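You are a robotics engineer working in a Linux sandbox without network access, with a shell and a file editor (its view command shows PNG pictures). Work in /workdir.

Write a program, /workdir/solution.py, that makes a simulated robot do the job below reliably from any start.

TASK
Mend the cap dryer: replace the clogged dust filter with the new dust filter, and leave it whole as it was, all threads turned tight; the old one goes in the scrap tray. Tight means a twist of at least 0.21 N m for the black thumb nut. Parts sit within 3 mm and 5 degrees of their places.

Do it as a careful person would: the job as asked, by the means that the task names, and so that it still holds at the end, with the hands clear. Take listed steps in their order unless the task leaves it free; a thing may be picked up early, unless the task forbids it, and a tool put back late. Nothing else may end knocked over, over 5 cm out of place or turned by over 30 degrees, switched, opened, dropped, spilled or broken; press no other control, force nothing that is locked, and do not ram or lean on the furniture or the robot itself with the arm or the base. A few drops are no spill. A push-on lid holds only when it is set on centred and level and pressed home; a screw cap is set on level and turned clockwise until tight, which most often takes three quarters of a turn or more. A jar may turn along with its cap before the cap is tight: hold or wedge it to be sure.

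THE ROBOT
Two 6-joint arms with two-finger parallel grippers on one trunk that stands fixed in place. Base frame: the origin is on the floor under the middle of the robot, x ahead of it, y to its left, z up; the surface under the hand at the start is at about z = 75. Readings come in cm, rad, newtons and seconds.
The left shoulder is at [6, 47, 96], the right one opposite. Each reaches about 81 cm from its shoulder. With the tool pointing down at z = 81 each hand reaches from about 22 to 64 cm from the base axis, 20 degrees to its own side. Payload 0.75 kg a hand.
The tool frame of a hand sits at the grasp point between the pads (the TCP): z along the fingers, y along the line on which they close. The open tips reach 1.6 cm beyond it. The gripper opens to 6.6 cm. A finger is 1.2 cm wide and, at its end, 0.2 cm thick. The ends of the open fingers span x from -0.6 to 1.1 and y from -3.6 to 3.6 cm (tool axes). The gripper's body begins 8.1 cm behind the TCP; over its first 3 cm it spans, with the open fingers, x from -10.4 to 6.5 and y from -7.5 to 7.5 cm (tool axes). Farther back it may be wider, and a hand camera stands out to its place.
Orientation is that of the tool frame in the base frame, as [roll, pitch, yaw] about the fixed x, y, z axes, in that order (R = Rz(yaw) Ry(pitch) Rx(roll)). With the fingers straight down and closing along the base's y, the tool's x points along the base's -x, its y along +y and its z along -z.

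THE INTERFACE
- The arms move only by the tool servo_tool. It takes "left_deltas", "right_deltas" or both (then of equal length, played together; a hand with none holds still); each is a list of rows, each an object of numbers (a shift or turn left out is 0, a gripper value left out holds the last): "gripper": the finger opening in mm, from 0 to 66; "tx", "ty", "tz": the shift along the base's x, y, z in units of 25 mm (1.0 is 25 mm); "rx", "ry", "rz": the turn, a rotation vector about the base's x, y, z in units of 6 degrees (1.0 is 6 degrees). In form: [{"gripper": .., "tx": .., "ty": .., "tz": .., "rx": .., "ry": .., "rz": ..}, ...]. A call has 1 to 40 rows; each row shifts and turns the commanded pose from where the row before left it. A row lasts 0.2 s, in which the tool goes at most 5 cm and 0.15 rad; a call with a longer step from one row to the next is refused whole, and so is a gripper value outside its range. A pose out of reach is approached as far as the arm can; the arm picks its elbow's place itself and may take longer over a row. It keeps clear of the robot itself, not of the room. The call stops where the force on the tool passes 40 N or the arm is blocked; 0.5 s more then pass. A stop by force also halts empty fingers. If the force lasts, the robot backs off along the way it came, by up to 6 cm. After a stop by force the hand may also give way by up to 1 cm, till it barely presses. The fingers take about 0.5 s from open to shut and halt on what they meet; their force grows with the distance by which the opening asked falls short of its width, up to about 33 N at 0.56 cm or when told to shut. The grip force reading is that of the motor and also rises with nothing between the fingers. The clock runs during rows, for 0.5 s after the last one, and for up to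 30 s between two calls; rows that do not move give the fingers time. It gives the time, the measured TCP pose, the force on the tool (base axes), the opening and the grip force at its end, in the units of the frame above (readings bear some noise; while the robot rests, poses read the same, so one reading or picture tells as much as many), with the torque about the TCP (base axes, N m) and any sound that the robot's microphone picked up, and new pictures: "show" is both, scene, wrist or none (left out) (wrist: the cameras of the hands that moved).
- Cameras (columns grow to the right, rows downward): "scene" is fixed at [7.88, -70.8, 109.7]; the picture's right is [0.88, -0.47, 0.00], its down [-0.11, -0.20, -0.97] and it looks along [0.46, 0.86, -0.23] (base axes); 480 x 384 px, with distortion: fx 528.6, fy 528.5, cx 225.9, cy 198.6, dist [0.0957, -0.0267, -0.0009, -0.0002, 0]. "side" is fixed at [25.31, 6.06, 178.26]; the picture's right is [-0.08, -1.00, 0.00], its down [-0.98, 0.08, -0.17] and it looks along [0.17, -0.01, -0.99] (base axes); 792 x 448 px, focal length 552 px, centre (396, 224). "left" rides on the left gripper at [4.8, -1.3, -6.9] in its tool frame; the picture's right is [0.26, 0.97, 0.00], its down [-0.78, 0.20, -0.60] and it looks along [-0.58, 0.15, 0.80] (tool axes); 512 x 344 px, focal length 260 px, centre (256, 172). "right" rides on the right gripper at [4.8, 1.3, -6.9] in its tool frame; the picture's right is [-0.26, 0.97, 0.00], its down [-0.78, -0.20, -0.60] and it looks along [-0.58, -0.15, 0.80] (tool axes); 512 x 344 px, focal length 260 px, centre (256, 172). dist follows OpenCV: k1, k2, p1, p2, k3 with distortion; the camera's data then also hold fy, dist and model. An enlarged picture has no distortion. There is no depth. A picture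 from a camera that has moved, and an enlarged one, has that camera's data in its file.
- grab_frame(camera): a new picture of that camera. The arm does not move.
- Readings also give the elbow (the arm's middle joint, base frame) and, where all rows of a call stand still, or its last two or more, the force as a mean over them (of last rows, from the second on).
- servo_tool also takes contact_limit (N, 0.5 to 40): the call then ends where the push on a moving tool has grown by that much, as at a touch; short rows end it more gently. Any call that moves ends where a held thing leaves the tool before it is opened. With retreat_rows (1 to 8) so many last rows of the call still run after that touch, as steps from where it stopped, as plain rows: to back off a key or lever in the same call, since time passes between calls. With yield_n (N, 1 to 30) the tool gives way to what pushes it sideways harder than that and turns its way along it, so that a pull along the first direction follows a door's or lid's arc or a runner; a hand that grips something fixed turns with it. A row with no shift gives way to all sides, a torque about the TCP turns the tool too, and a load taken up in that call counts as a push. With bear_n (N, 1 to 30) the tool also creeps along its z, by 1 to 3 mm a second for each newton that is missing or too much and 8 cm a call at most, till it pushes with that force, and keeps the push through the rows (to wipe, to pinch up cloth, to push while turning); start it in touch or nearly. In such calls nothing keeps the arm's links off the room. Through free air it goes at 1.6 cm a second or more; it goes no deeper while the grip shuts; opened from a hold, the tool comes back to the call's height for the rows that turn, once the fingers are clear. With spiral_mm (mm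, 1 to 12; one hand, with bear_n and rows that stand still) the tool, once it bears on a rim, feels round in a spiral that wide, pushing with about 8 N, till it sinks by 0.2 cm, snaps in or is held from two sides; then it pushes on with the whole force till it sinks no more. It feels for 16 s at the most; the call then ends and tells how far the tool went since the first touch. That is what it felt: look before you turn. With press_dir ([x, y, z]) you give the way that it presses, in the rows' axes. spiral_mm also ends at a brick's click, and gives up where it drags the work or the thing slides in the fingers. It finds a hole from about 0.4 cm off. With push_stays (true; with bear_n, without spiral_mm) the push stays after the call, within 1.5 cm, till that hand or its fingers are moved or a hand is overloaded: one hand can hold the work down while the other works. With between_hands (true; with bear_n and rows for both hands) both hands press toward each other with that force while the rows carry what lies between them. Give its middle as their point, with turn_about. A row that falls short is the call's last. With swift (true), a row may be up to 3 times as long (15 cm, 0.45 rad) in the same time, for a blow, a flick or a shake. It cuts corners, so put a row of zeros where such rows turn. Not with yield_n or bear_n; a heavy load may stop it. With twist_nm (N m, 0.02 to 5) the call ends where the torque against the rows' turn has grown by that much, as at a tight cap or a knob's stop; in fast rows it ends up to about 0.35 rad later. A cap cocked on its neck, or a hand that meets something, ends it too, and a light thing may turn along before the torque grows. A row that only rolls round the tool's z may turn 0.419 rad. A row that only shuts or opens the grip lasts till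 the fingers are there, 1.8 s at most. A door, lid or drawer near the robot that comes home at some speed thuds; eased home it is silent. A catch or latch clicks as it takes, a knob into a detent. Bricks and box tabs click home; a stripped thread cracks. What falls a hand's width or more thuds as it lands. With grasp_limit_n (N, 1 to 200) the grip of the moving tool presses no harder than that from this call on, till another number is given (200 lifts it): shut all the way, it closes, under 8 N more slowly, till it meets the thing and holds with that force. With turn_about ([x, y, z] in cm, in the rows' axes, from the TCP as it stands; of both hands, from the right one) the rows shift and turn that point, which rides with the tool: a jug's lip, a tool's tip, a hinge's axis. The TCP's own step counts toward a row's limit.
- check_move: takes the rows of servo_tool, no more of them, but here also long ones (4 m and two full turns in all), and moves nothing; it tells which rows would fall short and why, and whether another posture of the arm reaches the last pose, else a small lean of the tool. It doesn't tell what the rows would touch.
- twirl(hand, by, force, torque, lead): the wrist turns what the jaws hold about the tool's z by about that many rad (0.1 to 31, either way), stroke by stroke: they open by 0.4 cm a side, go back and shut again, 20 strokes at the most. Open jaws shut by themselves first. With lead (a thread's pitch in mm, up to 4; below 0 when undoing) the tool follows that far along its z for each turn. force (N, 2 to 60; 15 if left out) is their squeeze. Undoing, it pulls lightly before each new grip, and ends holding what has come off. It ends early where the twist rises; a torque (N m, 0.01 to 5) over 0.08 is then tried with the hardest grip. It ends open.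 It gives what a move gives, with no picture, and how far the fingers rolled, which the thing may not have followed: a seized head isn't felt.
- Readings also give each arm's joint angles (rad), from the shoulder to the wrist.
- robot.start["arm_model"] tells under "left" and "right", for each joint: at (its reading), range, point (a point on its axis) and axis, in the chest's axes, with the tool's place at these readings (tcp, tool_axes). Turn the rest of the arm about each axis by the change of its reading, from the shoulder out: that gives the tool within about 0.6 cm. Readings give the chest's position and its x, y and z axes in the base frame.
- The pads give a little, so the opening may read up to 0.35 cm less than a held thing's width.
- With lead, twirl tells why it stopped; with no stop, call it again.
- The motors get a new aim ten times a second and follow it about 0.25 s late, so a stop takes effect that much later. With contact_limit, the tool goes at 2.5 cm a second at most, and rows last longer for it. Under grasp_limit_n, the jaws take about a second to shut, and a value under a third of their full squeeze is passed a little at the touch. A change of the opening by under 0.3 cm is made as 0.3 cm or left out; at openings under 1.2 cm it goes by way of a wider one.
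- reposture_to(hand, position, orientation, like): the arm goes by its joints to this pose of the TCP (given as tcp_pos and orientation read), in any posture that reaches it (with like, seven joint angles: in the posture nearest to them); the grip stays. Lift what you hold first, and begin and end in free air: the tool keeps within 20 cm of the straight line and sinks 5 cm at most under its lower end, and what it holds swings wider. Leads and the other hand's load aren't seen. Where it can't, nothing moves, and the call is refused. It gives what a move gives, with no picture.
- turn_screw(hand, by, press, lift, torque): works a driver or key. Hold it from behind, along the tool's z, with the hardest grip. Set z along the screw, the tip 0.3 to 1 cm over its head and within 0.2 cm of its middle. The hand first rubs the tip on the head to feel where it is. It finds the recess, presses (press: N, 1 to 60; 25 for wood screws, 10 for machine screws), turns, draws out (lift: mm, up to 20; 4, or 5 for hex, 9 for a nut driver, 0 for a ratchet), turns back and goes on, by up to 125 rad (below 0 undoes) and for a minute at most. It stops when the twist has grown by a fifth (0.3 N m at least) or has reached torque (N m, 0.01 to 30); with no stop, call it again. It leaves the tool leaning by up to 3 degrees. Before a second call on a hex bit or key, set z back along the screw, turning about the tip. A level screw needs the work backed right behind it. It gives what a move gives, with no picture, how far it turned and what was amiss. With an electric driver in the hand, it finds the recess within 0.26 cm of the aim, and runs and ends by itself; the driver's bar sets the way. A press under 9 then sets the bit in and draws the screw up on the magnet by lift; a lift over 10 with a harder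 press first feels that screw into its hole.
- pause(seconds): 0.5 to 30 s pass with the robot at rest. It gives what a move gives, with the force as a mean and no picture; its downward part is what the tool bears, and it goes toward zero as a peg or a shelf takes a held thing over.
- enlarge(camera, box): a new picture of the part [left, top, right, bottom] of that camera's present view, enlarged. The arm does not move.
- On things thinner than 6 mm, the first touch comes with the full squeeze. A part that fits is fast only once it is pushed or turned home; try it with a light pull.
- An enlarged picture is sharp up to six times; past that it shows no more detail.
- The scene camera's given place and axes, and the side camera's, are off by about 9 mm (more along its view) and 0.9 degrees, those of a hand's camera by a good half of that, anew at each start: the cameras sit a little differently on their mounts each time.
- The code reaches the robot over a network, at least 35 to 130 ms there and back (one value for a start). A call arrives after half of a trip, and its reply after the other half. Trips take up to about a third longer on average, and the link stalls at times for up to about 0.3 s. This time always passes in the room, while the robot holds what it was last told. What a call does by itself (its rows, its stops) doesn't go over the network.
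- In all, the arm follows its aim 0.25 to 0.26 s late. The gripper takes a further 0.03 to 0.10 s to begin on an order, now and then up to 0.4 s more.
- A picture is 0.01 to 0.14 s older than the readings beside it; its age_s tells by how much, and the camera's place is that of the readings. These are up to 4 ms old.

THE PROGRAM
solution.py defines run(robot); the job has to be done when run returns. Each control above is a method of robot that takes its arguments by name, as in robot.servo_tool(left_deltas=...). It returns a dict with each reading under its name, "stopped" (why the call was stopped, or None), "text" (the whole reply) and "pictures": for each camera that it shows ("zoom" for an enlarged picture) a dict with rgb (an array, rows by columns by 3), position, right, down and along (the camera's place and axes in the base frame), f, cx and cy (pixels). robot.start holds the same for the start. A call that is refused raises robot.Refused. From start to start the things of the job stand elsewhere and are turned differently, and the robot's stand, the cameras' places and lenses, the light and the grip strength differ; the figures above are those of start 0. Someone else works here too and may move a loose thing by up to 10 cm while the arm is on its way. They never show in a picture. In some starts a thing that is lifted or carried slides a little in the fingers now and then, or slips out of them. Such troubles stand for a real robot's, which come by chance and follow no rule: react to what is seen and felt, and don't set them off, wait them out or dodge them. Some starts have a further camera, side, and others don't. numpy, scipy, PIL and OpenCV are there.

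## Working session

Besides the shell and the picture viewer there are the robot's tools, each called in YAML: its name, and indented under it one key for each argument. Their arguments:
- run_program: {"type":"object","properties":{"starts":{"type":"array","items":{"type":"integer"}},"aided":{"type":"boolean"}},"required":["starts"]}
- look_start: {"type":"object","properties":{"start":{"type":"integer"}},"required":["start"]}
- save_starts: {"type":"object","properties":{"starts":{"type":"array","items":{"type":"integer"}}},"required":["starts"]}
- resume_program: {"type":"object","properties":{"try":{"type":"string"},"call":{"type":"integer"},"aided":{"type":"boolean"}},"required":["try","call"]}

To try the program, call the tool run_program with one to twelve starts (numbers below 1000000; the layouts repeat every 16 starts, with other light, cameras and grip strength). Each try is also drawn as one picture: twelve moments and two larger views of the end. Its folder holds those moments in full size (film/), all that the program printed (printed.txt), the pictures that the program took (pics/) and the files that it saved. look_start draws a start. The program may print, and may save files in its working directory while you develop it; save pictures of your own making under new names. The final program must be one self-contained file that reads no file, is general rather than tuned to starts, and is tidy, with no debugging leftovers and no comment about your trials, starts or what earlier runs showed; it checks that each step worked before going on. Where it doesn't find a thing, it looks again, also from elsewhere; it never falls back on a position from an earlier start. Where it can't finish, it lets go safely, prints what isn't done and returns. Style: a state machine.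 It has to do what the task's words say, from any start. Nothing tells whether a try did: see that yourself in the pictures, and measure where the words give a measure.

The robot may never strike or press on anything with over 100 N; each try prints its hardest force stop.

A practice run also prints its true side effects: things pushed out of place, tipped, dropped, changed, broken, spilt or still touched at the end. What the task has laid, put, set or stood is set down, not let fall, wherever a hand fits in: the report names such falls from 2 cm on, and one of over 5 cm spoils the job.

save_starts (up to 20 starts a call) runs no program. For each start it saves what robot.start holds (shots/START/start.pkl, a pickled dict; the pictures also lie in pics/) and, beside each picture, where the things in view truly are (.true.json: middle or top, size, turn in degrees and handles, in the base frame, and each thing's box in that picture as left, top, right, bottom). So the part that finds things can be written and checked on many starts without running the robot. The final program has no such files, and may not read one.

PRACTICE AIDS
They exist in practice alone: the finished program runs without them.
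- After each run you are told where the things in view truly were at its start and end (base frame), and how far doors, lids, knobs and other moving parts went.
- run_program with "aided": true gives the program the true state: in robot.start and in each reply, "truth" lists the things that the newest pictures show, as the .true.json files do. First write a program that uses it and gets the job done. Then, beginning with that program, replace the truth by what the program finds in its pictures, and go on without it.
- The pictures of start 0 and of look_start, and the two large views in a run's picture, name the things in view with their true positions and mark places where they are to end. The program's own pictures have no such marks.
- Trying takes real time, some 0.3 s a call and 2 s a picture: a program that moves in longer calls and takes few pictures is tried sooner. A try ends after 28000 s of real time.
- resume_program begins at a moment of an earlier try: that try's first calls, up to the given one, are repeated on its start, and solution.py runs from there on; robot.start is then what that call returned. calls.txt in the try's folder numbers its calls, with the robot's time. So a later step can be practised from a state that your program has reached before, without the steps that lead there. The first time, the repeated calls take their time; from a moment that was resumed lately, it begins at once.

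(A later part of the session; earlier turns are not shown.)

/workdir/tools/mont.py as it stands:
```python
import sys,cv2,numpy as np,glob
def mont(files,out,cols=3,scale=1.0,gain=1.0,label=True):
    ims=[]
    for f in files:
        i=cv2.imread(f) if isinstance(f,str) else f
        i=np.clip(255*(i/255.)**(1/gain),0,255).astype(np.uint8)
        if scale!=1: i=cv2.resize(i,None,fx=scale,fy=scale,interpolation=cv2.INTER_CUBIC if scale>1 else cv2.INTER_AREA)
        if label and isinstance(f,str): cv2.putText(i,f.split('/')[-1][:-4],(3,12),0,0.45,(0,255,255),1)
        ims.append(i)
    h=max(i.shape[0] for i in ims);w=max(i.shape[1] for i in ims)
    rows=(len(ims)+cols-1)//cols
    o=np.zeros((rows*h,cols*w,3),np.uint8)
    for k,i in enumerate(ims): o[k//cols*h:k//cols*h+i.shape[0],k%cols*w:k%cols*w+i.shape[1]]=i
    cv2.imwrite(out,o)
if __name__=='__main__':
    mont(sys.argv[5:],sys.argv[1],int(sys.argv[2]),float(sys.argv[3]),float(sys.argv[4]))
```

```bash
cd /workdir; mkdir -p src; cat > src/a_math.py <<'E'
import math

import cv2
import numpy as np
from scipy.spatial.transform import Rotation

# ---------------------------------------------------------------- poses (cm, rad)

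UP = np.array([0.0, 0.0, 1.0])


def rot(vector):
    return cv2.Rodrigues(np.asarray(vector, float))[0]


def rotvec(matrix):
    return Rotation.from_matrix(matrix).as_rotvec()


def pose(position=(0, 0, 0), rotation=None):
    T = np.eye(4)
    T[:3, 3] = position
    if rotation is not None:
        T[:3, :3] = rotation
    return T


def upright(x, y, z, yaw=0.0):
    return pose((x, y, z), rot((0, 0, yaw)))


def inv(T):
    return pose(-T[:3, :3].T @ T[:3, 3], T[:3, :3].T)


def apply(T, points):
    return np.asarray(points, float) @ T[:3, :3].T + T[:3, 3]


def nudged(T, twist):
    """T shifted by twist[:3] and turned about its own origin by twist[3:], both in the outer axes."""
    return pose(T[:3, 3] + twist[:3], rot(twist[3:]) @ T[:3, :3])


def twist_between(A, B):
    return np.r_[B[:3, 3] - A[:3, 3], rotvec(B[:3, :3] @ A[:3, :3].T)]


def yaw_of(T):
    return math.atan2(T[1, 0], T[0, 0])


def tilt_of(T):
    return math.acos(min(1.0, max(-1.0, T[2, 2])))


def wrap(angle, period=2 * math.pi):
    return (angle + period / 2) % period - period / 2


def norm(v):
    return float(np.linalg.norm(v))


def unit(v):
    return v / np.maximum(np.linalg.norm(v, axis=-1, keepdims=True), 1e-9)


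def skew(v):
    return np.array([[0, -v[2], v[1]], [v[2], 0, -v[0]], [-v[1], v[0], 0]])
E
cat > src/b_solids.py <<'E'
# ---------------------------------------------------------------- solids: their outlines, and what they hide


def line_samples(a, b, outward, step):
    """Rows of point, tangent and outward direction along a straight edge."""
    a, b = np.asarray(a, float), np.asarray(b, float)
    n = max(1, int(norm(b - a) / step))
    points = a + ((np.arange(n) + 0.5) / n)[:, None] * (b - a)
    return np.hstack([points, np.tile(np.r_[unit(b - a), outward], (n, 1))])


def stack(rows):
    return np.vstack(rows) if rows else np.zeros((0, 9))


def crosses_planes(normals, offsets, eye, points):
    """Whether the sight lines to the points pass through the convex region normals . x <= offsets."""
    room = offsets - normals @ eye
    rate = (points - eye) @ normals.T
    rate = np.where(np.abs(rate) < 1e-9, 1e-9, rate)
    reach = room / rate
    enter = np.where(rate < 0, reach, 0.0).max(axis=1)
    leave = np.where(rate > 0, reach, 1.0).min(axis=1)
    return np.maximum(enter, 0.0) < np.minimum(leave, 1.0)


class Convex:
    """A convex region that hides things and has no outline."""

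    def __init__(self, planes):
        planes = np.array(planes, float)
        self.normals, self.offsets = planes[:, :3], planes[:, 3]

    def outline(self, eye, step):
        return stack([])

    def hides(self, eye, points, grow):
        return crosses_planes(self.normals, self.offsets + grow, eye, points)


class Box:
    """An upright box with rounded edges; drawn says which edges of a sharp one show."""

    def __init__(self, half_x, half_y, bottom, top, radius=0.0, x=0.0, drawn="all"):
        self.middle = np.array([x, 0.0, (bottom + top) / 2])
        self.half = np.array([half_x, half_y, (top - bottom) / 2])
        self.radius, self.drawn = radius, drawn

    def outline(self, eye, step):
        eye, core, rows, axes = eye - self.middle, self.half - self.radius, [], np.eye(3)
        for k, i, j in ((0, 1, 2), (1, 0, 2), (2, 0, 1)):
            for si in (-1, 1):
                for sj in (-1, 1):
                    on_top = k != 2 and sj > 0
                    if self.drawn == "none" or (self.drawn == "top" and not on_top):
                        continue
                    corner = si * core[i] * axes[i] + sj * core[j] * axes[j]
                    u, v = si * eye[i] - core[i], sj * eye[j] - core[j]
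                    if self.radius:
                        spread = math.acos(min(1.0, self.radius / math.hypot(u, v)))
                        angles = [wrap(math.atan2(v, u) + s * spread) for s in (-1, 1)]
                        angles = [a for a in angles if 0 <= a <= math.pi / 2]
                    elif u > 0 or v > 0:
                        angles = [0.0 if v > 0 else math.pi / 2]
                    else:
                        angles = []
                    for a in angles:
                        out = si * math.cos(a) * axes[i] + sj * math.sin(a) * axes[j]
                        at = self.middle + corner + self.radius * out
                        rows.append(line_samples(at - core[k] * axes[k], at + core[k] * axes[k], out, step))
        return stack(rows)

    def hides(self, eye, points, grow):
        half = self.half - 0.3 * self.radius + grow
        return crosses_planes(np.vstack([np.eye(3), -np.eye(3)]), np.r_[half, half],
                              eye - self.middle, points - self.middle)


class Ring:
    """A level circle that hides nothing; with facing, only its near (+1) or far (-1) half shows."""

    def __init__(self, radius, z, x=0.0, facing=0):
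        self.radius, self.middle, self.facing = radius, np.array([x, 0.0, z]), facing

    def outline(self, eye, step):
        n = max(16, int(2 * math.pi * self.radius / step))
        a = 2 * math.pi * (np.arange(n) + 0.5) / n
        out = np.c_[np.cos(a), np.sin(a), np.zeros(n)]
        rows = np.c_[self.middle + self.radius * out, np.cross(UP, out), out]
        return rows[self.facing * (out @ (eye - self.middle) - self.radius) >= 0]

    def hides(self, eye, points, grow):
        return np.zeros(len(points), bool)


class Cylinder:
    """An upright cylinder; drawn names its edges that show: t(op), n(ear top), f(ar top), s(ides), b(ottom)."""

    def __init__(self, radius, bottom, top, x=0.0, drawn="tsb"):
        self.radius, self.bottom, self.top, self.x, self.drawn = radius, bottom, top, x, drawn

    def outline(self, eye, step):
        rims = {"t": (self.top, 0), "n": (self.top, 1), "f": (self.top, -1), "b": (self.bottom, 1)}
        rows = [Ring(self.radius, z, self.x, facing).outline(eye, step)
                for key, (z, facing) in rims.items() if key in self.drawn]
        away = math.hypot(eye[0] - self.x, eye[1])
        if "s" in self.drawn and away > 1.1 * self.radius:
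            for side in (-1, 1):
                a = math.atan2(eye[1], eye[0] - self.x) + side * math.acos(self.radius / away)
                out = np.array([math.cos(a), math.sin(a), 0.0])
                foot = self.radius * out + (self.x, 0, 0)
                rows.append(line_samples(foot + self.bottom * UP, foot + self.top * UP, out, step))
        return stack(rows)

    def hides(self, eye, points, grow):
        start, way = eye - (self.x, 0, 0), points - eye
        a = np.maximum((way[:, :2] ** 2).sum(axis=1), 1e-9)
        b = way[:, :2] @ start[:2]
        gap = b * b - a * (start[:2] @ start[:2] - (self.radius + grow) ** 2)
        root = np.sqrt(np.maximum(gap, 0))
        rise = np.where(np.abs(way[:, 2]) < 1e-9, 1e-9, way[:, 2])
        s0, s1 = (self.bottom - grow - start[2]) / rise, (self.top + grow - start[2]) / rise
        enter = np.maximum.reduce([(-b - root) / a, np.minimum(s0, s1), np.zeros(len(a))])
        leave = np.minimum.reduce([(-b + root) / a, np.maximum(s0, s1), np.ones(len(a))])
        return (gap > 0) & (enter < leave)


def hidden(things, eye, points, grow):
    """Which points lie behind any of the things, given as (solids, pose)."""
    mask = np.zeros(len(points), bool)
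    for solids, T in things:
        back = inv(T)
        local_eye, local = apply(back, eye), apply(back, points)
        for solid in solids:
            mask |= solid.hides(local_eye, local, grow)
    return mask
E
cat > dev/load.py <<'E'
import glob,sys,pickle
sys.path[:0]=['/workdir/dev','/workdir/tools']
for _f in sorted(glob.glob('/workdir/src/*.py')): exec(compile(open(_f).read(),_f,'exec'))
np.set_printoptions(precision=2, suppress=True, linewidth=170)
from mont import mont
def bright(rgb,g=1.4): return np.ascontiguousarray(np.clip(255*(rgb[...,::-1]/255.)**(1/g),0,255).astype(np.uint8))
def dots(im,U,col=(0,255,0),s=1,r=14):
    for q in U: cv2.circle(im,tuple(np.int32((q*s-.5)*16)),r,col,-1,cv2.LINE_AA,4)
E
cat > src/c_vision.py <<'E'
# ---------------------------------------------------------------- pictures, and fitting solids to their edges


class View:
    """One picture; camera is the pose (right, down, along) it is believed to be taken from."""

    def __init__(self, picture, camera=None, screens=()):
        self.rgb = picture["rgb"]
        self.f, self.centre = float(picture["f"]), np.array([picture["cx"], picture["cy"]], float)
        self.size = np.array(self.rgb.shape[1::-1], float)
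        if camera is None:
            camera = pose(picture["position"], np.array([picture[k] for k in ("right", "down", "along")]).T)
        self.camera, self.screens = camera, list(screens)
        root = np.sqrt(self.rgb.astype(np.float32) + 4)
        r, g, b = cv2.split(root)
        light = (r + g + b) / 3
        self.tones = cv2.merge([cv2.GaussianBlur(light, (0, 0), 0.7),
                                cv2.GaussianBlur(10 * (r - b) / light, (0, 0), 1.2),
                                cv2.GaussianBlur(6 * (r + b - 2 * g) / light, (0, 0), 1.2)])

    @property
    def eye(self):
        return self.camera[:3, 3]

    def project(self, points):
        local = (np.asarray(points, float) - self.eye) @ self.camera[:3, :3]
        depth = np.maximum(local[..., 2:], 0.05)
        return self.f * local[..., :2] / depth + self.centre, depth[..., 0]

    def rays(self, pixels):
        pixels = np.asarray(pixels, float)
        local = np.concatenate([(pixels - self.centre) / self.f, np.ones(pixels.shape[:-1] + (1,))], axis=-1)
        return local @ self.camera[:3, :3].T

    def on_level(self, pixels, z):
        rays = self.rays(pixels)
        return self.eye + rays * ((z - self.eye[2]) / np.minimum(rays[..., 2:], -1e-3))

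    def inside(self, pixels, margin=2.0):
        return ((pixels > margin) & (pixels < self.size - margin)).all(axis=-1)

    def sample(self, pixels, image=None):
        grid = (np.asarray(pixels) - 0.5).astype(np.float32)
        return cv2.remap(self.tones if image is None else image, grid, None, cv2.INTER_LINEAR,
                         borderMode=cv2.BORDER_REPLICATE)

    def normals(self, rows):
        """Pixels of edge samples, and the edges' outward normals in the picture."""
        pixels = self.project(rows[:, :3])[0]
        along = unit(self.project(rows[:, :3] + 0.01 * rows[:, 3:6])[0] - pixels)
        across = np.c_[-along[:, 1], along[:, 0]]
        outward = self.project(rows[:, :3] + 0.01 * rows[:, 6:9])[0] - pixels
        return pixels, across * np.where((outward * across).sum(axis=1) < 0, -1, 1)[:, None]

    def profiles(self, pixels, normals, reach):
        """Offsets across the edges, and the change of the three tones there."""
        offsets = np.arange(-math.ceil(reach) - 1.5, math.ceil(reach) + 1.6, 0.5)
        line = pixels[:, None] + offsets[None, :, None] * normals[:, None]
        along = np.c_[-normals[:, 1], normals[:, 0]][:, None]
        tones = sum(self.sample(line + k * along) for k in (-1.5, 0, 1.5)) / 3
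        return offsets[2:-2], tones[:, 4:] - tones[:, :-4]


def visible_outline(view, solids, T, others=(), spacing=5.0):
    """Edge samples of the solids at T that the view shows, in the outer frame."""
    eye = apply(inv(T), view.eye)
    step = spacing * max(norm(eye), 8.0) / view.f
    rows = stack([solid.outline(eye, step) for solid in solids])
    rows = np.c_[apply(T, rows[:, :3]), rows[:, 3:6] @ T[:3, :3].T, rows[:, 6:] @ T[:3, :3].T]
    pixels, depth = view.project(rows[:, :3])
    rows = rows[view.inside(pixels, 3.0) & (depth > 2.0)]
    rows = rows[~hidden([(solids, T)], view.eye, rows[:, :3], -0.04)]
    return rows[~hidden(list(others) + view.screens, view.eye, rows[:, :3], 0.1)]


def nearest_edges(view, pixels, normals, reach, polarity=0):
    """For each sample the offset of the likeliest edge within reach, and that edge's clarity (0 to 1)."""
    offsets, change = view.profiles(pixels, normals, reach)
    strength = np.maximum(polarity * change[..., 0], 0) if polarity else np.linalg.norm(change, axis=-1)
    before, here, after = strength[:, :-2], strength[:, 1:-1], strength[:, 2:]
    clarity = here ** 2 / (here ** 2 + 0.45 ** 2)
    merit = np.where((here >= before) & (here > after), clarity, 0) * np.exp(-(offsets[1:-1] / reach) ** 2)
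    k, best = np.arange(len(pixels)), merit.argmax(axis=1)
    a, b, c = before[k, best], here[k, best], after[k, best]
    found = offsets[1:-1][best] + 0.25 * np.clip((a - c) / np.minimum(a - 2 * b + c, -1e-6), -2, 2)
    return found, np.where((merit[k, best] > 0) & (b > 0.2), clarity[k, best], 0.0)


def pixel_gradients(view, points, normals):
    """How each pixel moves along its normal as its point moves."""
    pixels, depth = view.project(points)
    local = np.c_[view.f * normals, -((pixels - view.centre) * normals).sum(axis=1)] / depth[:, None]
    return local @ view.camera[:3, :3].T


class Fit:
    """A fitted pose, with the share and number of edge samples that agree, and what they tell of its twist."""

    def __init__(self, T, share, count, information):
        self.T, self.share, self.count, self.information = T, share, count, information


def fit_edges(views, solids, start, prior, spread, others=(), reaches=(8, 5, 3, 2, 2), noise=1.0):
    """Fit the solids' pose to the views' edges; spread is the covariance of its twist about prior."""
    T, weight = start, np.linalg.inv(spread)
    share, count, information = 0.0, 0, np.zeros((6, 6))
    for reach in reaches:
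        slopes, misses, clarity = [], [], []
        for view in views:
            rows = visible_outline(view, solids, T, others)
            if len(rows):
                pixels, normals = view.normals(rows)
                found, clear = nearest_edges(view, pixels, normals, reach)
                g = pixel_gradients(view, rows[:, :3], normals)
                slopes.append(np.c_[g, np.cross(rows[:, :3] - T[:3, 3], g)])
                misses.append(found)
                clarity.append(clear)
        if not slopes:
            return Fit(T, 0.0, 0, information)
        J, miss, clarity = np.vstack(slopes), np.concatenate(misses), np.concatenate(clarity)
        step, offset = np.zeros(6), twist_between(T, prior)
        for scale in (0.6, 0.4, 0.3, 0.25):
            w = clarity / (1 + ((miss - J @ step) / (scale * reach + 0.1)) ** 2) ** 2 / noise ** 2
            information = J.T @ (J * w[:, None])
            step = np.linalg.solve(information + weight, J.T @ (w * miss) + weight @ offset)
        T = nudged(T, step)
        agree = (np.abs(miss - J @ step) < 1.0) & (clarity > 0.2)
        share, count = float(agree.mean()), int(agree.sum())
    return Fit(T, share, count, information)


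def best_shifts(view, solids, T, reach, others=(), keep=3):
    """Shifts in pixels, up to reach, that lay the outline best on the picture's edges."""
    rows = visible_outline(view, solids, T, others, spacing=6.0)
    if len(rows) < 8:
        return [np.zeros(2)]
    pixels, normals = view.normals(rows)
    smooth = cv2.GaussianBlur(view.tones, (0, 0), 1.0)
    gx, gy = cv2.Sobel(smooth, -1, 1, 0) / 4, cv2.Sobel(smooth, -1, 0, 1) / 4
    xx, xy, yy = (gx * gx).sum(-1), (gx * gy).sum(-1), (gy * gy).sum(-1)
    field = np.dstack([xx - yy, 2 * xy]) / (xx + yy + 0.3 ** 2)[..., None]
    reach = int(reach)
    field = np.pad(field, ((reach, reach), (reach, reach), (0, 0)))
    score = np.zeros((2 * reach + 1, 2 * reach + 1), np.float32)
    for (u, v), (nx, ny) in zip(pixels.astype(int), normals):
        score += np.maximum(field[v:v + 2 * reach + 1, u:u + 2 * reach + 1] @ (nx * nx - ny * ny, 2 * nx * ny), 0)
    peaks = np.argwhere(score >= cv2.dilate(score, np.ones((7, 7), np.uint8)))
    peaks = peaks[np.argsort(-score[peaks[:, 0], peaks[:, 1]])[:keep]]
    return list((peaks[:, ::-1] - reach).astype(float))
E
cat > src/d_hand.py <<'E'
# ---------------------------------------------------------------- the gripper as its own camera sees it

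TIP_FRAME = pose((0.27, 0.0, 1.5), rot((0, 0.062, 0)))   # between the finger tips, in the tool frame


def finger_edges(opening):
    """Samples of the three straight edges of each finger that stand against the background."""
    rows = []
    for s in (-1, 1):
        y = opening / 2
        inner, outer = np.array([-0.273, s * 0.089, -1]), np.array([0.273, s * 0.423, -1])
        near, far = np.array([0.497, s * (y + 0.222), 0]), np.array([-0.497, s * y, 0])
        rows += [line_samples((-0.42, s * y, 0), (0.42, s * y, 0), (0, -0.3 * s, 1), 0.1),
                 line_samples(far + 0.15 * inner, far + 3.3 * inner, (-1, -0.3 * s, 0), 0.15),
                 line_samples(near + 0.15 * outer, near + 3.3 * outer, (1, 0.5 * s, 0), 0.15)]
    rows = stack(rows)
    R = TIP_FRAME[:3, :3]
    return np.c_[apply(TIP_FRAME, rows[:, :3]), rows[:, 3:6] @ R.T, rows[:, 6:] @ R.T]


def finger_solids(opening):
    solids = []
    for s in (-1, 1):
        y = opening / 2
        solids.append(Convex([(0, 0, 1, 0), (0, 0, -1, 5.2), (1, 0, 0.273, 0.5), (-1, 0, 0.273, 0.5),
                              (0, -s, -0.089, -y), (0, s, 0.423, y + 0.23)]))
        solids.append(Convex([(0, 0, 1, -4.9), (0, 0, -1, 9), (1, 0, 0, 2.6), (-1, 0, 0, 2.4),
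                              (1, 0, 1, -3.1), (0, -s, 0, -y - 0.4), (0, s, 0, y + 2.4)]))
    return solids


def fit_mount(shots, nominal):
    """The camera's pose in the tool frame from (picture, opening) pairs, and the share of edges that agree."""
    views = [(View(picture, nominal), finger_edges(opening)) for picture, opening in shots]
    axis = np.arange(-1.44, 1.45, 0.12)
    shifts = np.stack(np.meshgrid(axis, axis, axis), axis=-1).reshape(-1, 3)
    score = -0.02 * (shifts ** 2).sum(axis=1)
    for view, rows in views:
        rows, light = rows[::2], np.ascontiguousarray(np.log(view.tones[..., 0]))
        normals = view.normals(rows)[1]
        pixels = view.project(rows[None, :, :3] - shifts[:, None])[0]
        contrast = view.sample(pixels + 3 * normals, light) - view.sample(pixels - 3 * normals, light)
        score += np.clip(contrast, -0.3, 0.3).mean(axis=1)
    mount = nudged(nominal, np.r_[shifts[score.argmax()], 0, 0, 0])
    weight, share = np.diag(1 / np.array([0.5] * 3 + [0.006] * 3) ** 2), 0.0
    for reach in (8, 5, 3, 2, 2):
        slopes, misses, clarity = [], [], []
        for view, rows in views:
            view.camera = mount
            rows = rows[view.inside(view.project(rows[:, :3])[0])]
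            pixels, normals = view.normals(rows)
            found, clear = nearest_edges(view, pixels, normals, reach, polarity=1)
            g = -pixel_gradients(view, rows[:, :3], normals)
            slopes.append(np.c_[g, np.cross(rows[:, :3] - view.eye, g)])
            misses.append(found)
            clarity.append(clear)
        J, miss, clarity = np.vstack(slopes), np.concatenate(misses), np.concatenate(clarity)
        step = np.zeros(6)
        for scale in (0.6, 0.4, 0.25):
            w = clarity / (1 + ((miss - J @ step) / (scale * reach)) ** 2) ** 2
            step = np.linalg.solve(J.T @ (J * w[:, None]) + weight,
                                   J.T @ (w * miss) + weight @ twist_between(mount, nominal))
        mount = nudged(mount, step)
        share = float(((np.abs(miss - J @ step) < 1.0) & (clarity > 0.2)).mean())
    return mount, share


def nominal_mount(side):
    s = 1 if side == "left" else -1
    along = unit(np.array([-0.577, s * 0.153, 0.802]))
    right = unit(np.cross(along, UP)) * 1.0
    return pose((4.77, -s * 1.26, -7.0), np.c_[right, np.cross(along, right), along])
E
cat > dev/err0.py <<'E'
exec(open('/workdir/dev/load.py').read())
def readings(L):
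    cur={}
    for n,kw,r in L:
        cur.update({k:v for k,v in r.items() if k!='pictures'})
        yield n,kw,dict(cur),r.get('pictures',{})
def tool(c,h): return pose(c[h+'_tcp_pos'],Rotation.from_euler('xyz',c[h+'_orientation']).as_matrix())
E
cat > /tmp/a.py <<'E'
exec(open('/workdir/dev/err0.py').read())
import time
print(nominal_mount('left'))
L=list(readings(pickle.load(open('runs/008_start8/log.pkl','rb'))))
M=[Box(10.5,5.75,0.25,5.5,0.7),Cylinder(4.2,5.5,12.5,drawn='sb'),Cylinder(1.85,12.5,19,drawn=''),Box(9.7,1.5,5.5,6.0,drawn='top'),Cylinder(1.4,6.3,7.4,8.2),Cylinder(1.4,6.3,7.4,-8.2),
   Ring(7.7,13.9),Cylinder(1.0,19.3,21.2,drawn='fs')]
D=upright(31.6,0.7,75.8,np.radians(-90.2))
ims=[];out=[]
for h in ('left','right'):
    S=[(c,p[h]) for n,kw,c,p in L[1:] if h in p]
    t=time.time();mount,sh=fit_mount([(p,c[h+'_gripper_width']) for c,p in S[:3]],nominal_mount(h))
    print(h,sh,twist_between(nominal_mount(h),mount)*[1,1,1,57,57,57],time.time()-t)
    for c,p in S[3:]:
        Tt=tool(c,h); v=View(p,Tt@mount,[(finger_solids(c[h+'_gripper_width']),Tt@TIP_FRAME)])
        t=time.time();best=None
        for s in best_shifts(v,M,D,30):
            w=v.camera[:3,:3]@np.array([-s[1],s[0],0])/v.f
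            T0=pose(v.eye,rot(w))@pose(-v.eye)@D
            f=fit_edges([v],M,T0,T0,np.diag(np.array([2,2,2,.08,.08,.08])**2))
            if best is None or f.count>best.count: best=f
        true=D@inv(best.T)@Tt
        e=twist_between(Tt,true)
        print(h,np.array(c[h+'_joint angles'])[[0,1,3,4,5,6]],'%.2f %d'%(best.share,best.count),e[:3],np.degrees(e[3:]),np.degrees(Tt[:3,:3].T@e[3:]))
        im=bright(p['rgb']); dots(im,v.project(visible_outline(v,M,best.T)[:,:3])[0]); ims.append(im)
mont(ims[0:48:4],'v/a.png',4,0.95)
E
python3 /tmp/a.py
```

```text
[[ 0.26 -0.78 -0.58  4.77]
 [ 0.97  0.21  0.15 -1.26]
 [-0.   -0.6   0.8  -7.  ]
 [ 0.    0.    0.    1.  ]]
left 1.0 [ 0.41 -0.15 -0.27 -0.09  0.03 -0.16] 0.5112283229827881
left [ 1.03  0.14  1.48  0.07  1.32 -0.05] 0.72 155 [ 0.19  0.08 -0.1 ] [ 0.84  0.54 -0.77] [0.22 1.05 0.68]
left [ 1.03  0.14  1.45  0.07  1.37 -0.05] 0.78 168 [ 0.19  0.1  -0.14] [ 0.9   0.46 -0.86] [0.13 1.07 0.78]
left [ 1.03  0.14  1.48  0.07  1.33 -0.05] 0.72 156 [ 0.16  0.05 -0.08] [ 0.78  0.51 -0.69] [0.2  0.98 0.6 ]
left [ 1.14  0.29  1.21 -0.03  1.57  1.01] 0.72 172 [ 0.12  0.17 -0.15] [ 0.91  0.52 -0.87] [-0.79  0.67  0.89]
left [ 1.09  0.58  0.89 -0.15  1.78 -0.93] 0.78 170 [ 0.18  0.39 -0.14] [ 0.16  0.83 -0.71] [ 0.67 -0.2   0.85]
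left [ 1.12  0.61  0.78 -0.14  1.8  -0.67] 0.67 135 [ 0.14  0.32 -0.06] [ 0.58  0.68 -0.78] [0.67 0.37 0.9 ]
left [ 1.13  0.35  1.12 -0.04  1.66  0.66] 0.74 170 [ 0.12  0.2  -0.09] [ 0.9   0.56 -0.9 ] [-0.52  0.88  0.95]
left [ 1.13  0.34  1.07 -0.04  1.7   0.66] 0.70 157 [ 0.12  0.2  -0.1 ] [ 0.87  0.54 -0.91] [-0.49  0.85  0.96]
left [ 1.13  0.34  1.12 -0.04  1.66  0.66] 0.76 174 [ 0.13  0.2  -0.1 ] [ 0.84  0.56 -0.93] [-0.46  0.85  0.97]
left [1.01 0.59 0.85 0.1  1.7  0.64] 0.77 171 [ 0.05  0.23 -0.09] [ 0.71  0.48 -0.99] [-0.53  0.79  0.9 ]
left [ 0.93  0.37  1.17  0.11  1.54 -0.33] 0.79 142 [ 0.09  0.09 -0.05] [ 0.77  0.55 -1.09] [0.39 0.99 0.98]
left [ 1.17  0.44  1.04 -0.07  1.61  0.55] 0.69 170 [ 0.14  0.27 -0.09] [ 0.78  0.6  -0.77] [-0.22  0.92  0.82]
left [ 1.05  0.59  0.81  0.03  1.76 -0.67] 0.74 119 [ 0.14  0.27 -0.07] [ 0.53  0.58 -0.81] [0.66 0.46 0.78]
left [ 1.05  0.61  0.72  0.03  1.82 -0.67] 0.78 124 [ 0.13  0.32 -0.07] [ 0.4   0.55 -0.86] [0.62 0.33 0.84]
left [ 1.05  0.61  0.79  0.04  1.76 -0.67] 0.77 122 [ 0.11  0.28 -0.07] [ 0.48  0.64 -0.96] [0.71 0.42 0.95]
left [ 1.11  0.42  1.02 -0.02  1.67  0.56] 0.74 171 [ 0.03  0.31 -0.13] [ 0.61  0.31 -1.01] [-0.32  0.59  1.02]
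left [ 0.96  0.31  1.27  0.11  1.52 -0.64] 0.79 162 [ 0.1   0.14 -0.03] [ 0.51  0.51 -0.8 ] [0.59 0.55 0.71]
left [ 0.94  0.44  1.01  0.13  1.62 -0.6 ] 0.72 105 [ 0.05  0.22 -0.06] [ 0.64  0.38 -0.87] [0.49 0.7  0.76]
left [ 1.39  0.52  0.84 -0.3   1.8   0.9 ] 0.75 175 [ 0.33  0.29 -0.11] [ 1.03  0.8  -0.7 ] [-0.42  0.99  1.02]
left [ 1.39  0.54  0.76 -0.3   1.86  0.89] 0.72 159 [ 0.36  0.3  -0.1 ] [ 1.1   0.81 -0.61] [-0.5   1.04  0.95]
left [ 1.39  0.54  0.83 -0.3   1.8   0.9 ] 0.74 173 [ 0.38  0.34 -0.1 ] [ 1.07  0.8  -0.67] [-0.46  1.    1.01]
left [1.03 0.53 0.8  0.13 1.82 0.83] 0.81 200 [-0.    0.27 -0.06] [ 0.63  0.11 -1.07] [-0.68  0.33  0.99]
left [ 1.08  0.25  1.39  0.01  1.43 -0.39] 0.78 171 [ 0.19  0.16 -0.03] [ 0.69  0.61 -0.79] [0.59 0.74 0.76]
left [ 1.19  0.19  1.43 -0.09  1.29  0.56] 0.68 159 [ 0.29  0.15 -0.18] [ 1.13  0.71 -0.6 ] [-0.33  1.27  0.65]
left [ 1.31  0.38  1.02 -0.2   1.65  1.28] 0.76 170 [ 0.32  0.28 -0.15] [ 1.02  0.83 -0.88] [-0.81  0.86  1.04]
left [ 1.31  0.39  0.95 -0.2   1.7   1.27] 0.78 171 [ 0.36  0.3  -0.17] [ 1.09  0.87 -0.77] [-0.9   0.9   0.95]
left [ 1.31  0.39  1.02 -0.2   1.65  1.28] 0.75 170 [ 0.38  0.27 -0.12] [ 1.    0.96 -0.71] [-0.82  0.99  0.88]
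left [ 1.29  0.34  1.21 -0.17  1.48  1.34] 0.71 173 [ 0.28  0.28 -0.07] [ 1.05  0.78 -0.63] [-0.95  0.78  0.77]
left [0.96 0.48 0.93 0.24 1.7  0.97] 0.79 186 [-0.    0.27 -0.05] [ 0.51  0.15 -0.98] [-0.67  0.31  0.84]
left [ 1.05  0.26  1.24  0.02  1.53 -0.36] 0.83 157 [ 0.18  0.16 -0.09] [ 0.73  0.55 -0.87] [0.53 0.79 0.84]
left [ 0.81  0.13  1.45  0.15  1.42 -0.74] 0.78 152 [ 0.05 -0.16  0.07] [ 0.96  0.39 -0.83] [0.51 0.99 0.72]
left [ 0.81  0.13  1.42  0.15  1.47 -0.74] 0.79 151 [ 0.02 -0.13  0.02] [ 0.82  0.38 -0.87] [0.52 0.85 0.76]
left [ 0.81  0.12  1.45  0.16  1.42 -0.74] 0.80 155 [ 0.05 -0.12  0.08] [ 0.94  0.4  -0.85] [0.53 0.97 0.73]
left [ 1.26  0.25  1.34 -0.15  1.45  1.27] 0.78 185 [ 0.28  0.15 -0.13] [ 1.19  0.89 -0.55] [-1.07  0.93  0.7 ]
right 0.9423076923076923 [-0.16 -0.6   0.41  0.11 -0.08 -0.46] 0.3995487689971924
right [ 1.15  0.45  0.98 -0.07  1.67  0.13] 0.71 165 [-0.09 -0.22 -0.24] [-0.99  0.08  1.54] [ 0.38  0.79 -1.61]
right [ 1.15  0.47  0.9  -0.07  1.74  0.13] 0.75 168 [-0.06 -0.21 -0.25] [-0.97  0.14  1.4 ] [ 0.33  0.81 -1.47]
right [ 1.15  0.47  0.95 -0.07  1.68  0.13] 0.69 160 [-0.11 -0.16 -0.2 ] [-1.09  0.04  1.51] [ 0.47  0.85 -1.58]
right [ 1.16  0.27  1.26 -0.07  1.44  0.66] 0.68 155 [ 0.07 -0.05 -0.18] [-1.37  0.26  1.32] [ 0.83  0.95 -1.45]
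right [ 0.97  0.45  1.    0.13  1.61 -0.28] 0.69 112 [ 0.04 -0.15 -0.16] [-0.83  0.24  1.63] [-0.13  1.03 -1.52]
right [1.07 0.31 1.31 0.06 1.41 0.15] 0.65 146 [ 0.02 -0.08 -0.18] [-1.07  0.14  1.71] [ 0.38  1.06 -1.68]
right [ 1.18  0.56  0.87 -0.13  1.75 -0.84] 0.66 115 [ 0.06 -0.33 -0.26] [-0.84  0.43  1.66] [-0.54  0.5  -1.76]
right [ 1.18  0.59  0.78 -0.13  1.82 -0.85] 0.67 122 [ 0.1  -0.22 -0.19] [-1.14  0.57  1.63] [-0.77  0.71 -1.78]
right [ 1.18  0.59  0.85 -0.13  1.76 -0.85] 0.72 124 [ 0.09 -0.34 -0.23] [-0.86  0.51  1.67] [-0.59  0.49 -1.79]
right [ 1.1   0.36  1.22 -0.05  1.48  0.11] 0.70 149 [-0.03 -0.13 -0.15] [-0.93  0.16  1.44] [ 0.24  0.81 -1.5 ]
right [ 1.15  0.52  0.87 -0.07  1.78  0.06] 0.69 168 [-0.09 -0.32 -0.25] [-0.66  0.19  1.56] [ 0.19  0.56 -1.59]
right [ 1.27  0.53  0.85 -0.15  1.67  0.92] 0.72 169 [ 0.13 -0.17 -0.34] [-1.32  0.39  1.2 ] [ 0.9   0.79 -1.38]
right [ 0.91  0.47  0.96  0.17  1.59 -1.  ] 0.70 98 [ 0.17 -0.09 -0.12] [-0.9   0.3   1.99] [-0.98  0.73 -1.83]
right [ 0.91  0.48  0.9   0.17  1.65 -0.99] 0.68 90 [ 0.18 -0.19 -0.22] [-0.55  0.36  1.77] [-0.88  0.38 -1.63]
right [ 0.91  0.48  0.96  0.17  1.59 -0.99] 0.66 94 [ 0.13 -0.05 -0.06] [-1.08  0.2   2.05] [-0.96  0.95 -1.89]
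right [ 1.11  0.41  1.04 -0.    1.64  0.33] 0.70 166 [-0.1  -0.18 -0.29] [-0.88 -0.    1.7 ] [ 0.54  0.65 -1.72]
right [1.01 0.46 0.97 0.07 1.71 0.  ] 0.72 150 [ 0.01 -0.3  -0.24] [-0.4   0.2   1.76] [ 0.03  0.58 -1.73]
right [1.11 0.51 0.94 0.1  1.64 0.69] 0.71 189 [-0.12 -0.19 -0.26] [-0.82 -0.17  1.87] [ 0.87  0.37 -1.82]
right [ 1.05  0.54  0.9  -0.08  1.71 -0.36] 0.70 125 [ 0.02 -0.23 -0.14] [-1.04  0.43  1.52] [-0.19  0.99 -1.6 ]
right [ 1.05  0.54  0.84 -0.08  1.77 -0.36] 0.68 120 [-0.04 -0.11 -0.08] [-1.32  0.41  1.51] [-0.12  1.26 -1.61]
right [ 1.05  0.54  0.89 -0.08  1.72 -0.36] 0.67 117 [ 0.01 -0.19 -0.13] [-1.06  0.44  1.51] [-0.2   1.01 -1.59]
right [1.11 0.63 0.77 0.01 1.9  0.54] 0.69 159 [-0.09 -0.25 -0.23] [-0.6   0.15  1.67] [ 0.66  0.33 -1.62]
right [ 1.1   0.57  0.79 -0.04  1.77 -0.52] 0.71 118 [ 0.03 -0.23 -0.22] [-0.99  0.4   1.64] [-0.43  0.89 -1.68]
right [ 1.1   0.4   1.14 -0.    1.6   0.58] 0.69 145 [-0.07 -0.2  -0.16] [-0.87  0.06  1.76] [ 0.71  0.48 -1.77]
right [ 1.03  0.24  1.31  0.11  1.56 -0.02] 0.71 161 [ 0.09 -0.03 -0.1 ] [-0.92  0.31  1.55] [ 0.14  1.11 -1.44]
right [ 1.03  0.24  1.27  0.11  1.61 -0.02] 0.73 161 [ 0.1  -0.02 -0.1 ] [-0.94  0.44  1.75] [ 0.03  1.22 -1.63]
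right [ 1.03  0.24  1.31  0.11  1.57 -0.02] 0.69 159 [ 0.11 -0.   -0.08] [-1.    0.46  1.7 ] [ 0.03  1.28 -1.57]
right [ 0.93  0.28  1.25  0.1   1.5  -0.93] 0.70 130 [ 0.02  0.14 -0.08] [-1.41  0.32  1.61] [-0.93  1.23 -1.52]
right [ 1.06  0.43  1.08 -0.01  1.59 -0.34] 0.69 132 [ 0.02 -0.15 -0.1 ] [-1.3   0.37  1.63] [-0.19  1.31 -1.65]
right [ 1.22  0.44  1.04 -0.05  1.67  0.87] 0.73 168 [ 0.14 -0.16 -0.33] [-1.18  0.41  1.76] [ 0.91  0.72 -1.81]
right [ 1.06  0.52  0.83 -0.07  1.75 -0.71] 0.78 135 [ 0.03 -0.15 -0.16] [-1.15  0.45  1.53] [-0.63  0.93 -1.61]
right [ 1.06  0.55  0.73 -0.07  1.83 -0.72] 0.78 138 [ 0.08 -0.17 -0.2 ] [-0.95  0.43  1.58] [-0.58  0.73 -1.64]
right [ 1.06  0.55  0.81 -0.07  1.76 -0.72] 0.78 138 [ 0.08 -0.13 -0.13] [-1.21  0.49  1.54] [-0.67  0.99 -1.63]
right [0.98 0.33 1.15 0.07 1.59 0.65] 0.72 114 [ 0.09 -0.08 -0.24] [-0.71  0.41  1.77] [ 0.52  0.77 -1.71]
```

View /workdir/v/a.png

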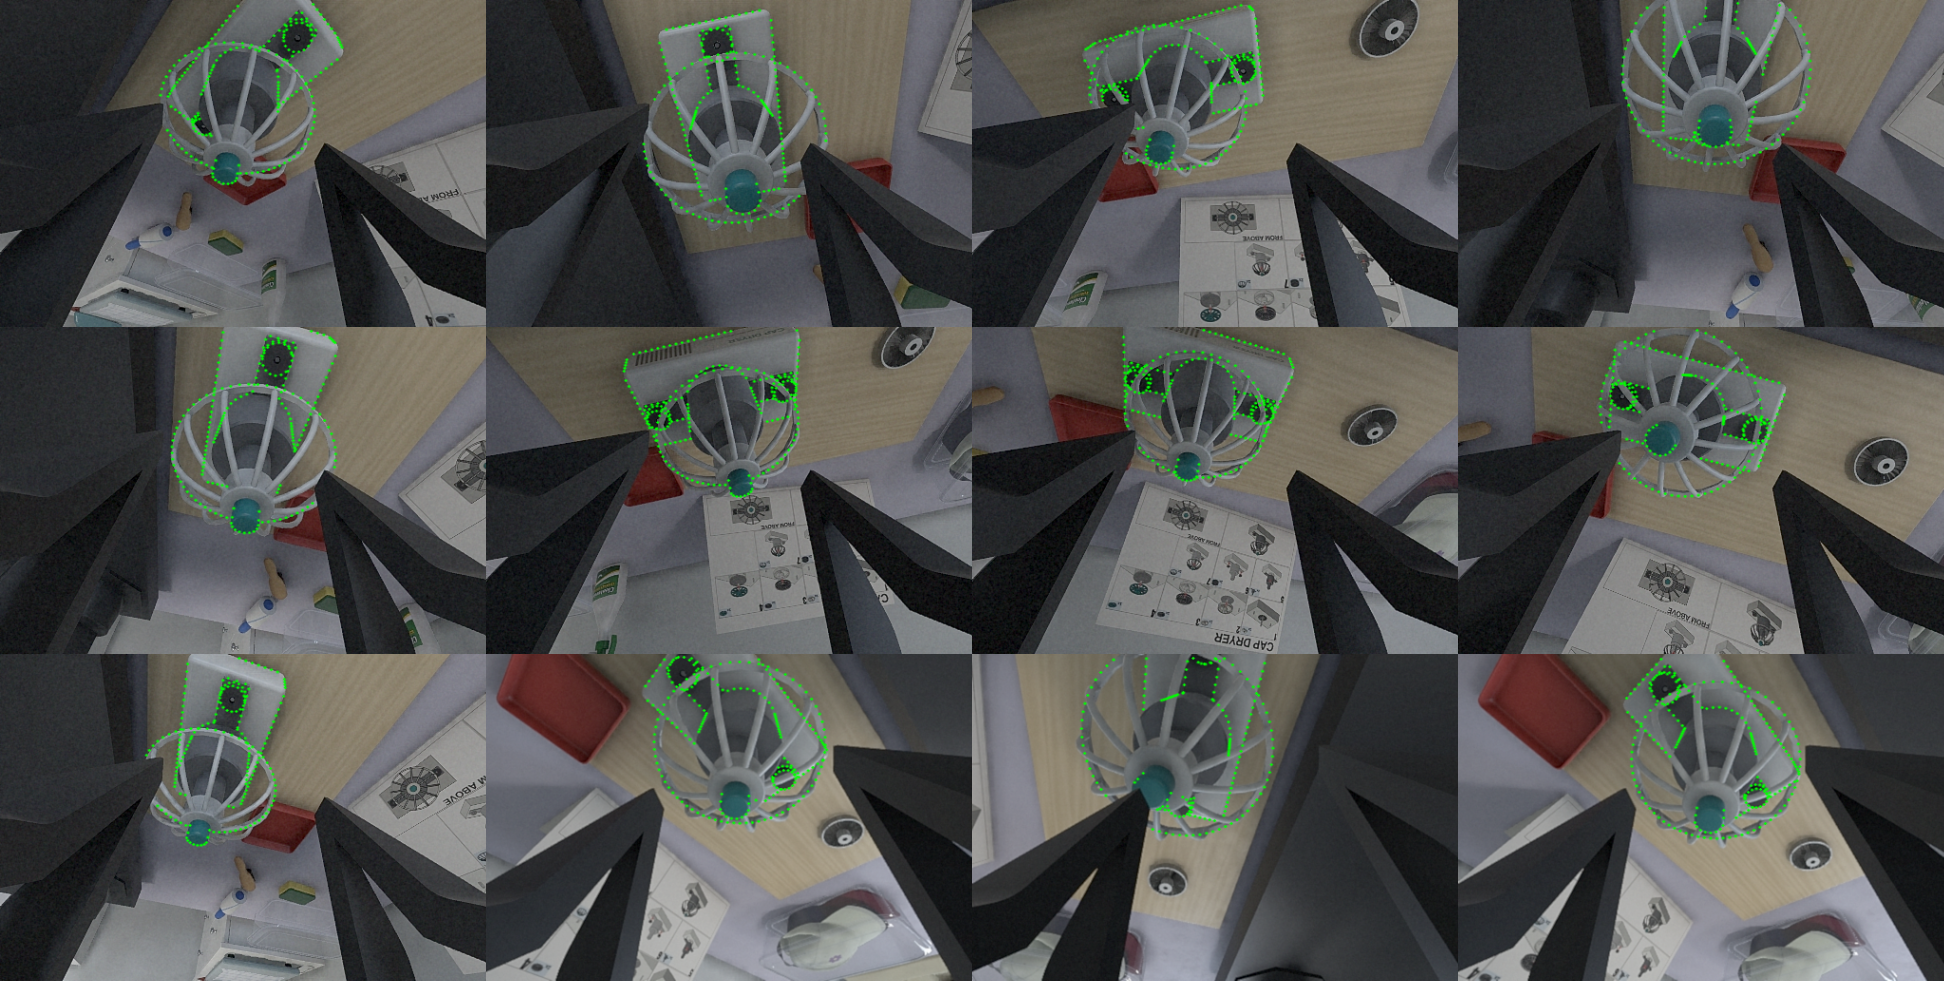

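```bash
cd /workdir; cat > src/e_chain.py <<'E'
# ---------------------------------------------------------------- arm kinematics

MOVING = [0, 1, 3, 4, 5, 6]   # the entries of a seven-angle reading that are joints


class Chain:
    def __init__(self, model, chest):
        self.home = np.array(model["at"], float)[MOVING]
        self.limits = np.array(model["range"], float)[MOVING]
        self.points = apply(chest, np.array(model["point"], float)[MOVING])
        self.axes = unit(np.array(model["axis"], float)[MOVING] @ chest[:3, :3].T)
        self.tool = chest @ pose(model["tcp"], Rotation.from_matrix(np.array(model["tool_axes"]).T).as_matrix())
        self.shoulder = self.points[1]

    def forward(self, q):
        """The tool's pose, its Jacobian and the joints' places."""
        R, t, points, axes = np.eye(3), np.zeros(3), [], []
        for point, axis, angle in zip(self.points, self.axes, q - self.home):
            points.append(R @ point + t)
            axes.append(R @ axis)
            R = R @ rot(axis * angle)
            t = points[-1] - R @ point
        T, points, axes = pose(t, R) @ self.tool, np.array(points), np.array(axes)
        return T, np.vstack([np.cross(axes, T[:3, 3] - points).T, axes.T]), points

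    def solve(self, T, q):
        """Joint angles near q that reach T, or None."""
        q, scale = np.array(q, float), np.array([1, 1, 1, 20, 20, 20.0])
        for _ in range(30):
            now, J, _ = self.forward(q)
            miss = twist_between(now, T) * scale
            if norm(miss) < 0.003:
                return q
            J = J * scale[:, None]
            step = J.T @ np.linalg.solve(J @ J.T + 0.05 * np.eye(6), miss)
            q += step * min(1.0, 0.5 / np.abs(step).max())
        return None
E
cat > /tmp/a.py <<'E'
exec(open('/workdir/dev/err0.py').read())
from scipy.optimize import least_squares
LL=pickle.load(open('runs/008_start8/log.pkl','rb'));L=list(readings(LL))
M=[Box(10.5,5.75,0.25,5.5,0.7),Cylinder(4.2,5.5,12.5,drawn='sb'),Cylinder(1.85,12.5,19,drawn=''),Box(9.7,1.5,5.5,6.0,drawn='top'),Cylinder(1.4,6.3,7.4,8.2),Cylinder(1.4,6.3,7.4,-8.2),
   Ring(7.7,13.9),Cylinder(1.0,19.3,21.2,drawn='fs')]
D=upright(31.6,0.7,75.8,np.radians(-90.2))
st=LL[0][2]
for h in ('left','right'):
    ch=Chain(st['arm_model'][h],pose(st['chest position'],np.array(st['chest axes']).T))
    S=[(c,p[h]) for n,kw,c,p in L[1:] if h in p]
    mount,sh=fit_mount([(p,c[h+'_gripper_width']) for c,p in S[:3]],nominal_mount(h))
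    O=[];fk=[]
    for c,p in S[3:]:
        Tt=tool(c,h); v=View(p,Tt@mount,[(finger_solids(c[h+'_gripper_width']),Tt@TIP_FRAME)])
        best=None
        for s in best_shifts(v,M,D,30,keep=2):
            w=v.camera[:3,:3]@np.array([-s[1],s[0],0])/v.f
            T0=pose(v.eye,rot(w))@pose(-v.eye)@D
            f=fit_edges([v],M,T0,T0,np.diag(np.array([2,2,2,.08,.08,.08])**2))
            if best is None or f.count>best.count: best=f
        q=np.array(c[h+'_joint angles'])[MOVING]; T,J,_=ch.forward(q); fk.append(twist_between(T,Tt))
        O.append((q,Tt,J,best))
    print('fk',np.abs(fk).max(0)*[1,1,1,57,57,57])
    def res(x,raw=False):
        o=[]
        Dd=nudged(D,np.r_[x[6:9],0,0,x[9]]); 
        for q,Tt,J,b in O:
            dq=x[:6]+np.r_[0,x[16]*(J[2,1]+40)/40 if 0 else x[16]*(abs(J[2,1])-45)/45,x[17]*(abs(J[2,2])-30)/30,0,0,0]
            true=nudged(Tt,J@dq)@nudged(np.eye(4),x[10:16])
            e=twist_between(b.T,Tt@inv(true)@Dd)
            o.append(e*[1,1,1,57,57,57] if raw else np.linalg.cholesky(b.information).T@e)
        return np.array(o) if raw else np.concatenate(o+[x[:6]/.03,x[6:9]/.05,[x[9]/.005],x[10:13]/sm[0],x[13:16]/sm[1],x[16:]/sm[2]])
    for sm in ((1e-4,1e-5,1e-5),(1e-4,1e-5,.05),(.2,.01,.05)):
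        R=least_squares(res,np.zeros(18)); x=R.x
        print(h,'cost %.0f'%R.cost,'dq',np.degrees(x[:6]),'D',x[6:9],np.degrees(x[9]).round(2),'mount',x[10:13],np.degrees(x[13:16]),np.degrees(x[16:]),'rms',res(x,True).std(0))
E
python3 /tmp/a.py
```

```text
fk [0.05 0.06 0.09 0.18 0.12 0.13]
left cost 312 dq [-0.38  0.41 -0.56  0.33  1.16 -0.66] D [-0.06  0.07  0.01] 0.56 mount [-0.  0.  0.] [-0. -0. -0.] [0. 0.] rms [0.05 0.04 0.04 0.2  0.25 0.11]
left cost 303 dq [-0.38  0.36 -0.58  0.33  1.17 -0.7 ] D [-0.06  0.07  0.03] 0.52 mount [-0.  0.  0.] [-0. -0. -0.] [0.5  0.27] rms [0.05 0.04 0.05 0.21 0.24 0.11]
left cost 211 dq [-0.43  0.43 -0.65  0.41  1.07 -1.14] D [-0.   -0.01 -0.11] 0.19 mount [ 0.   -0.01  0.14] [-0.21 -0.04 -0.06] [0.36 0.62] rms [0.04 0.04 0.04 0.22 0.2  0.1 ]
fk [0.09 0.05 0.09 0.15 0.11 0.11]
right cost 274 dq [-0.16  0.72 -0.71  0.03  0.97 -1.57] D [ 0.04  0.09 -0.05] -0.25 mount [ 0. -0.  0.] [ 0.  0. -0.] [ 0. -0.] rms [0.03 0.05 0.06 0.21 0.17 0.12]
right cost 271 dq [-0.15  0.57 -0.5   0.02  0.87 -1.56] D [ 0.02  0.05 -0.05] -0.26 mount [ 0. -0.  0.] [ 0.  0. -0.] [ 0.34 -0.17] rms [0.03 0.05 0.06 0.22 0.17 0.13]
right cost 189 dq [-0.26  0.68 -0.72  0.2   1.13 -1.48] D [-0.03 -0.03 -0.03] -0.37 mount [ 0.1  0.1 -0. ] [ 0.29 -0.17 -0.02] [ 0.18 -0.08] rms [0.03 0.06 0.06 0.29 0.15 0.12]
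```

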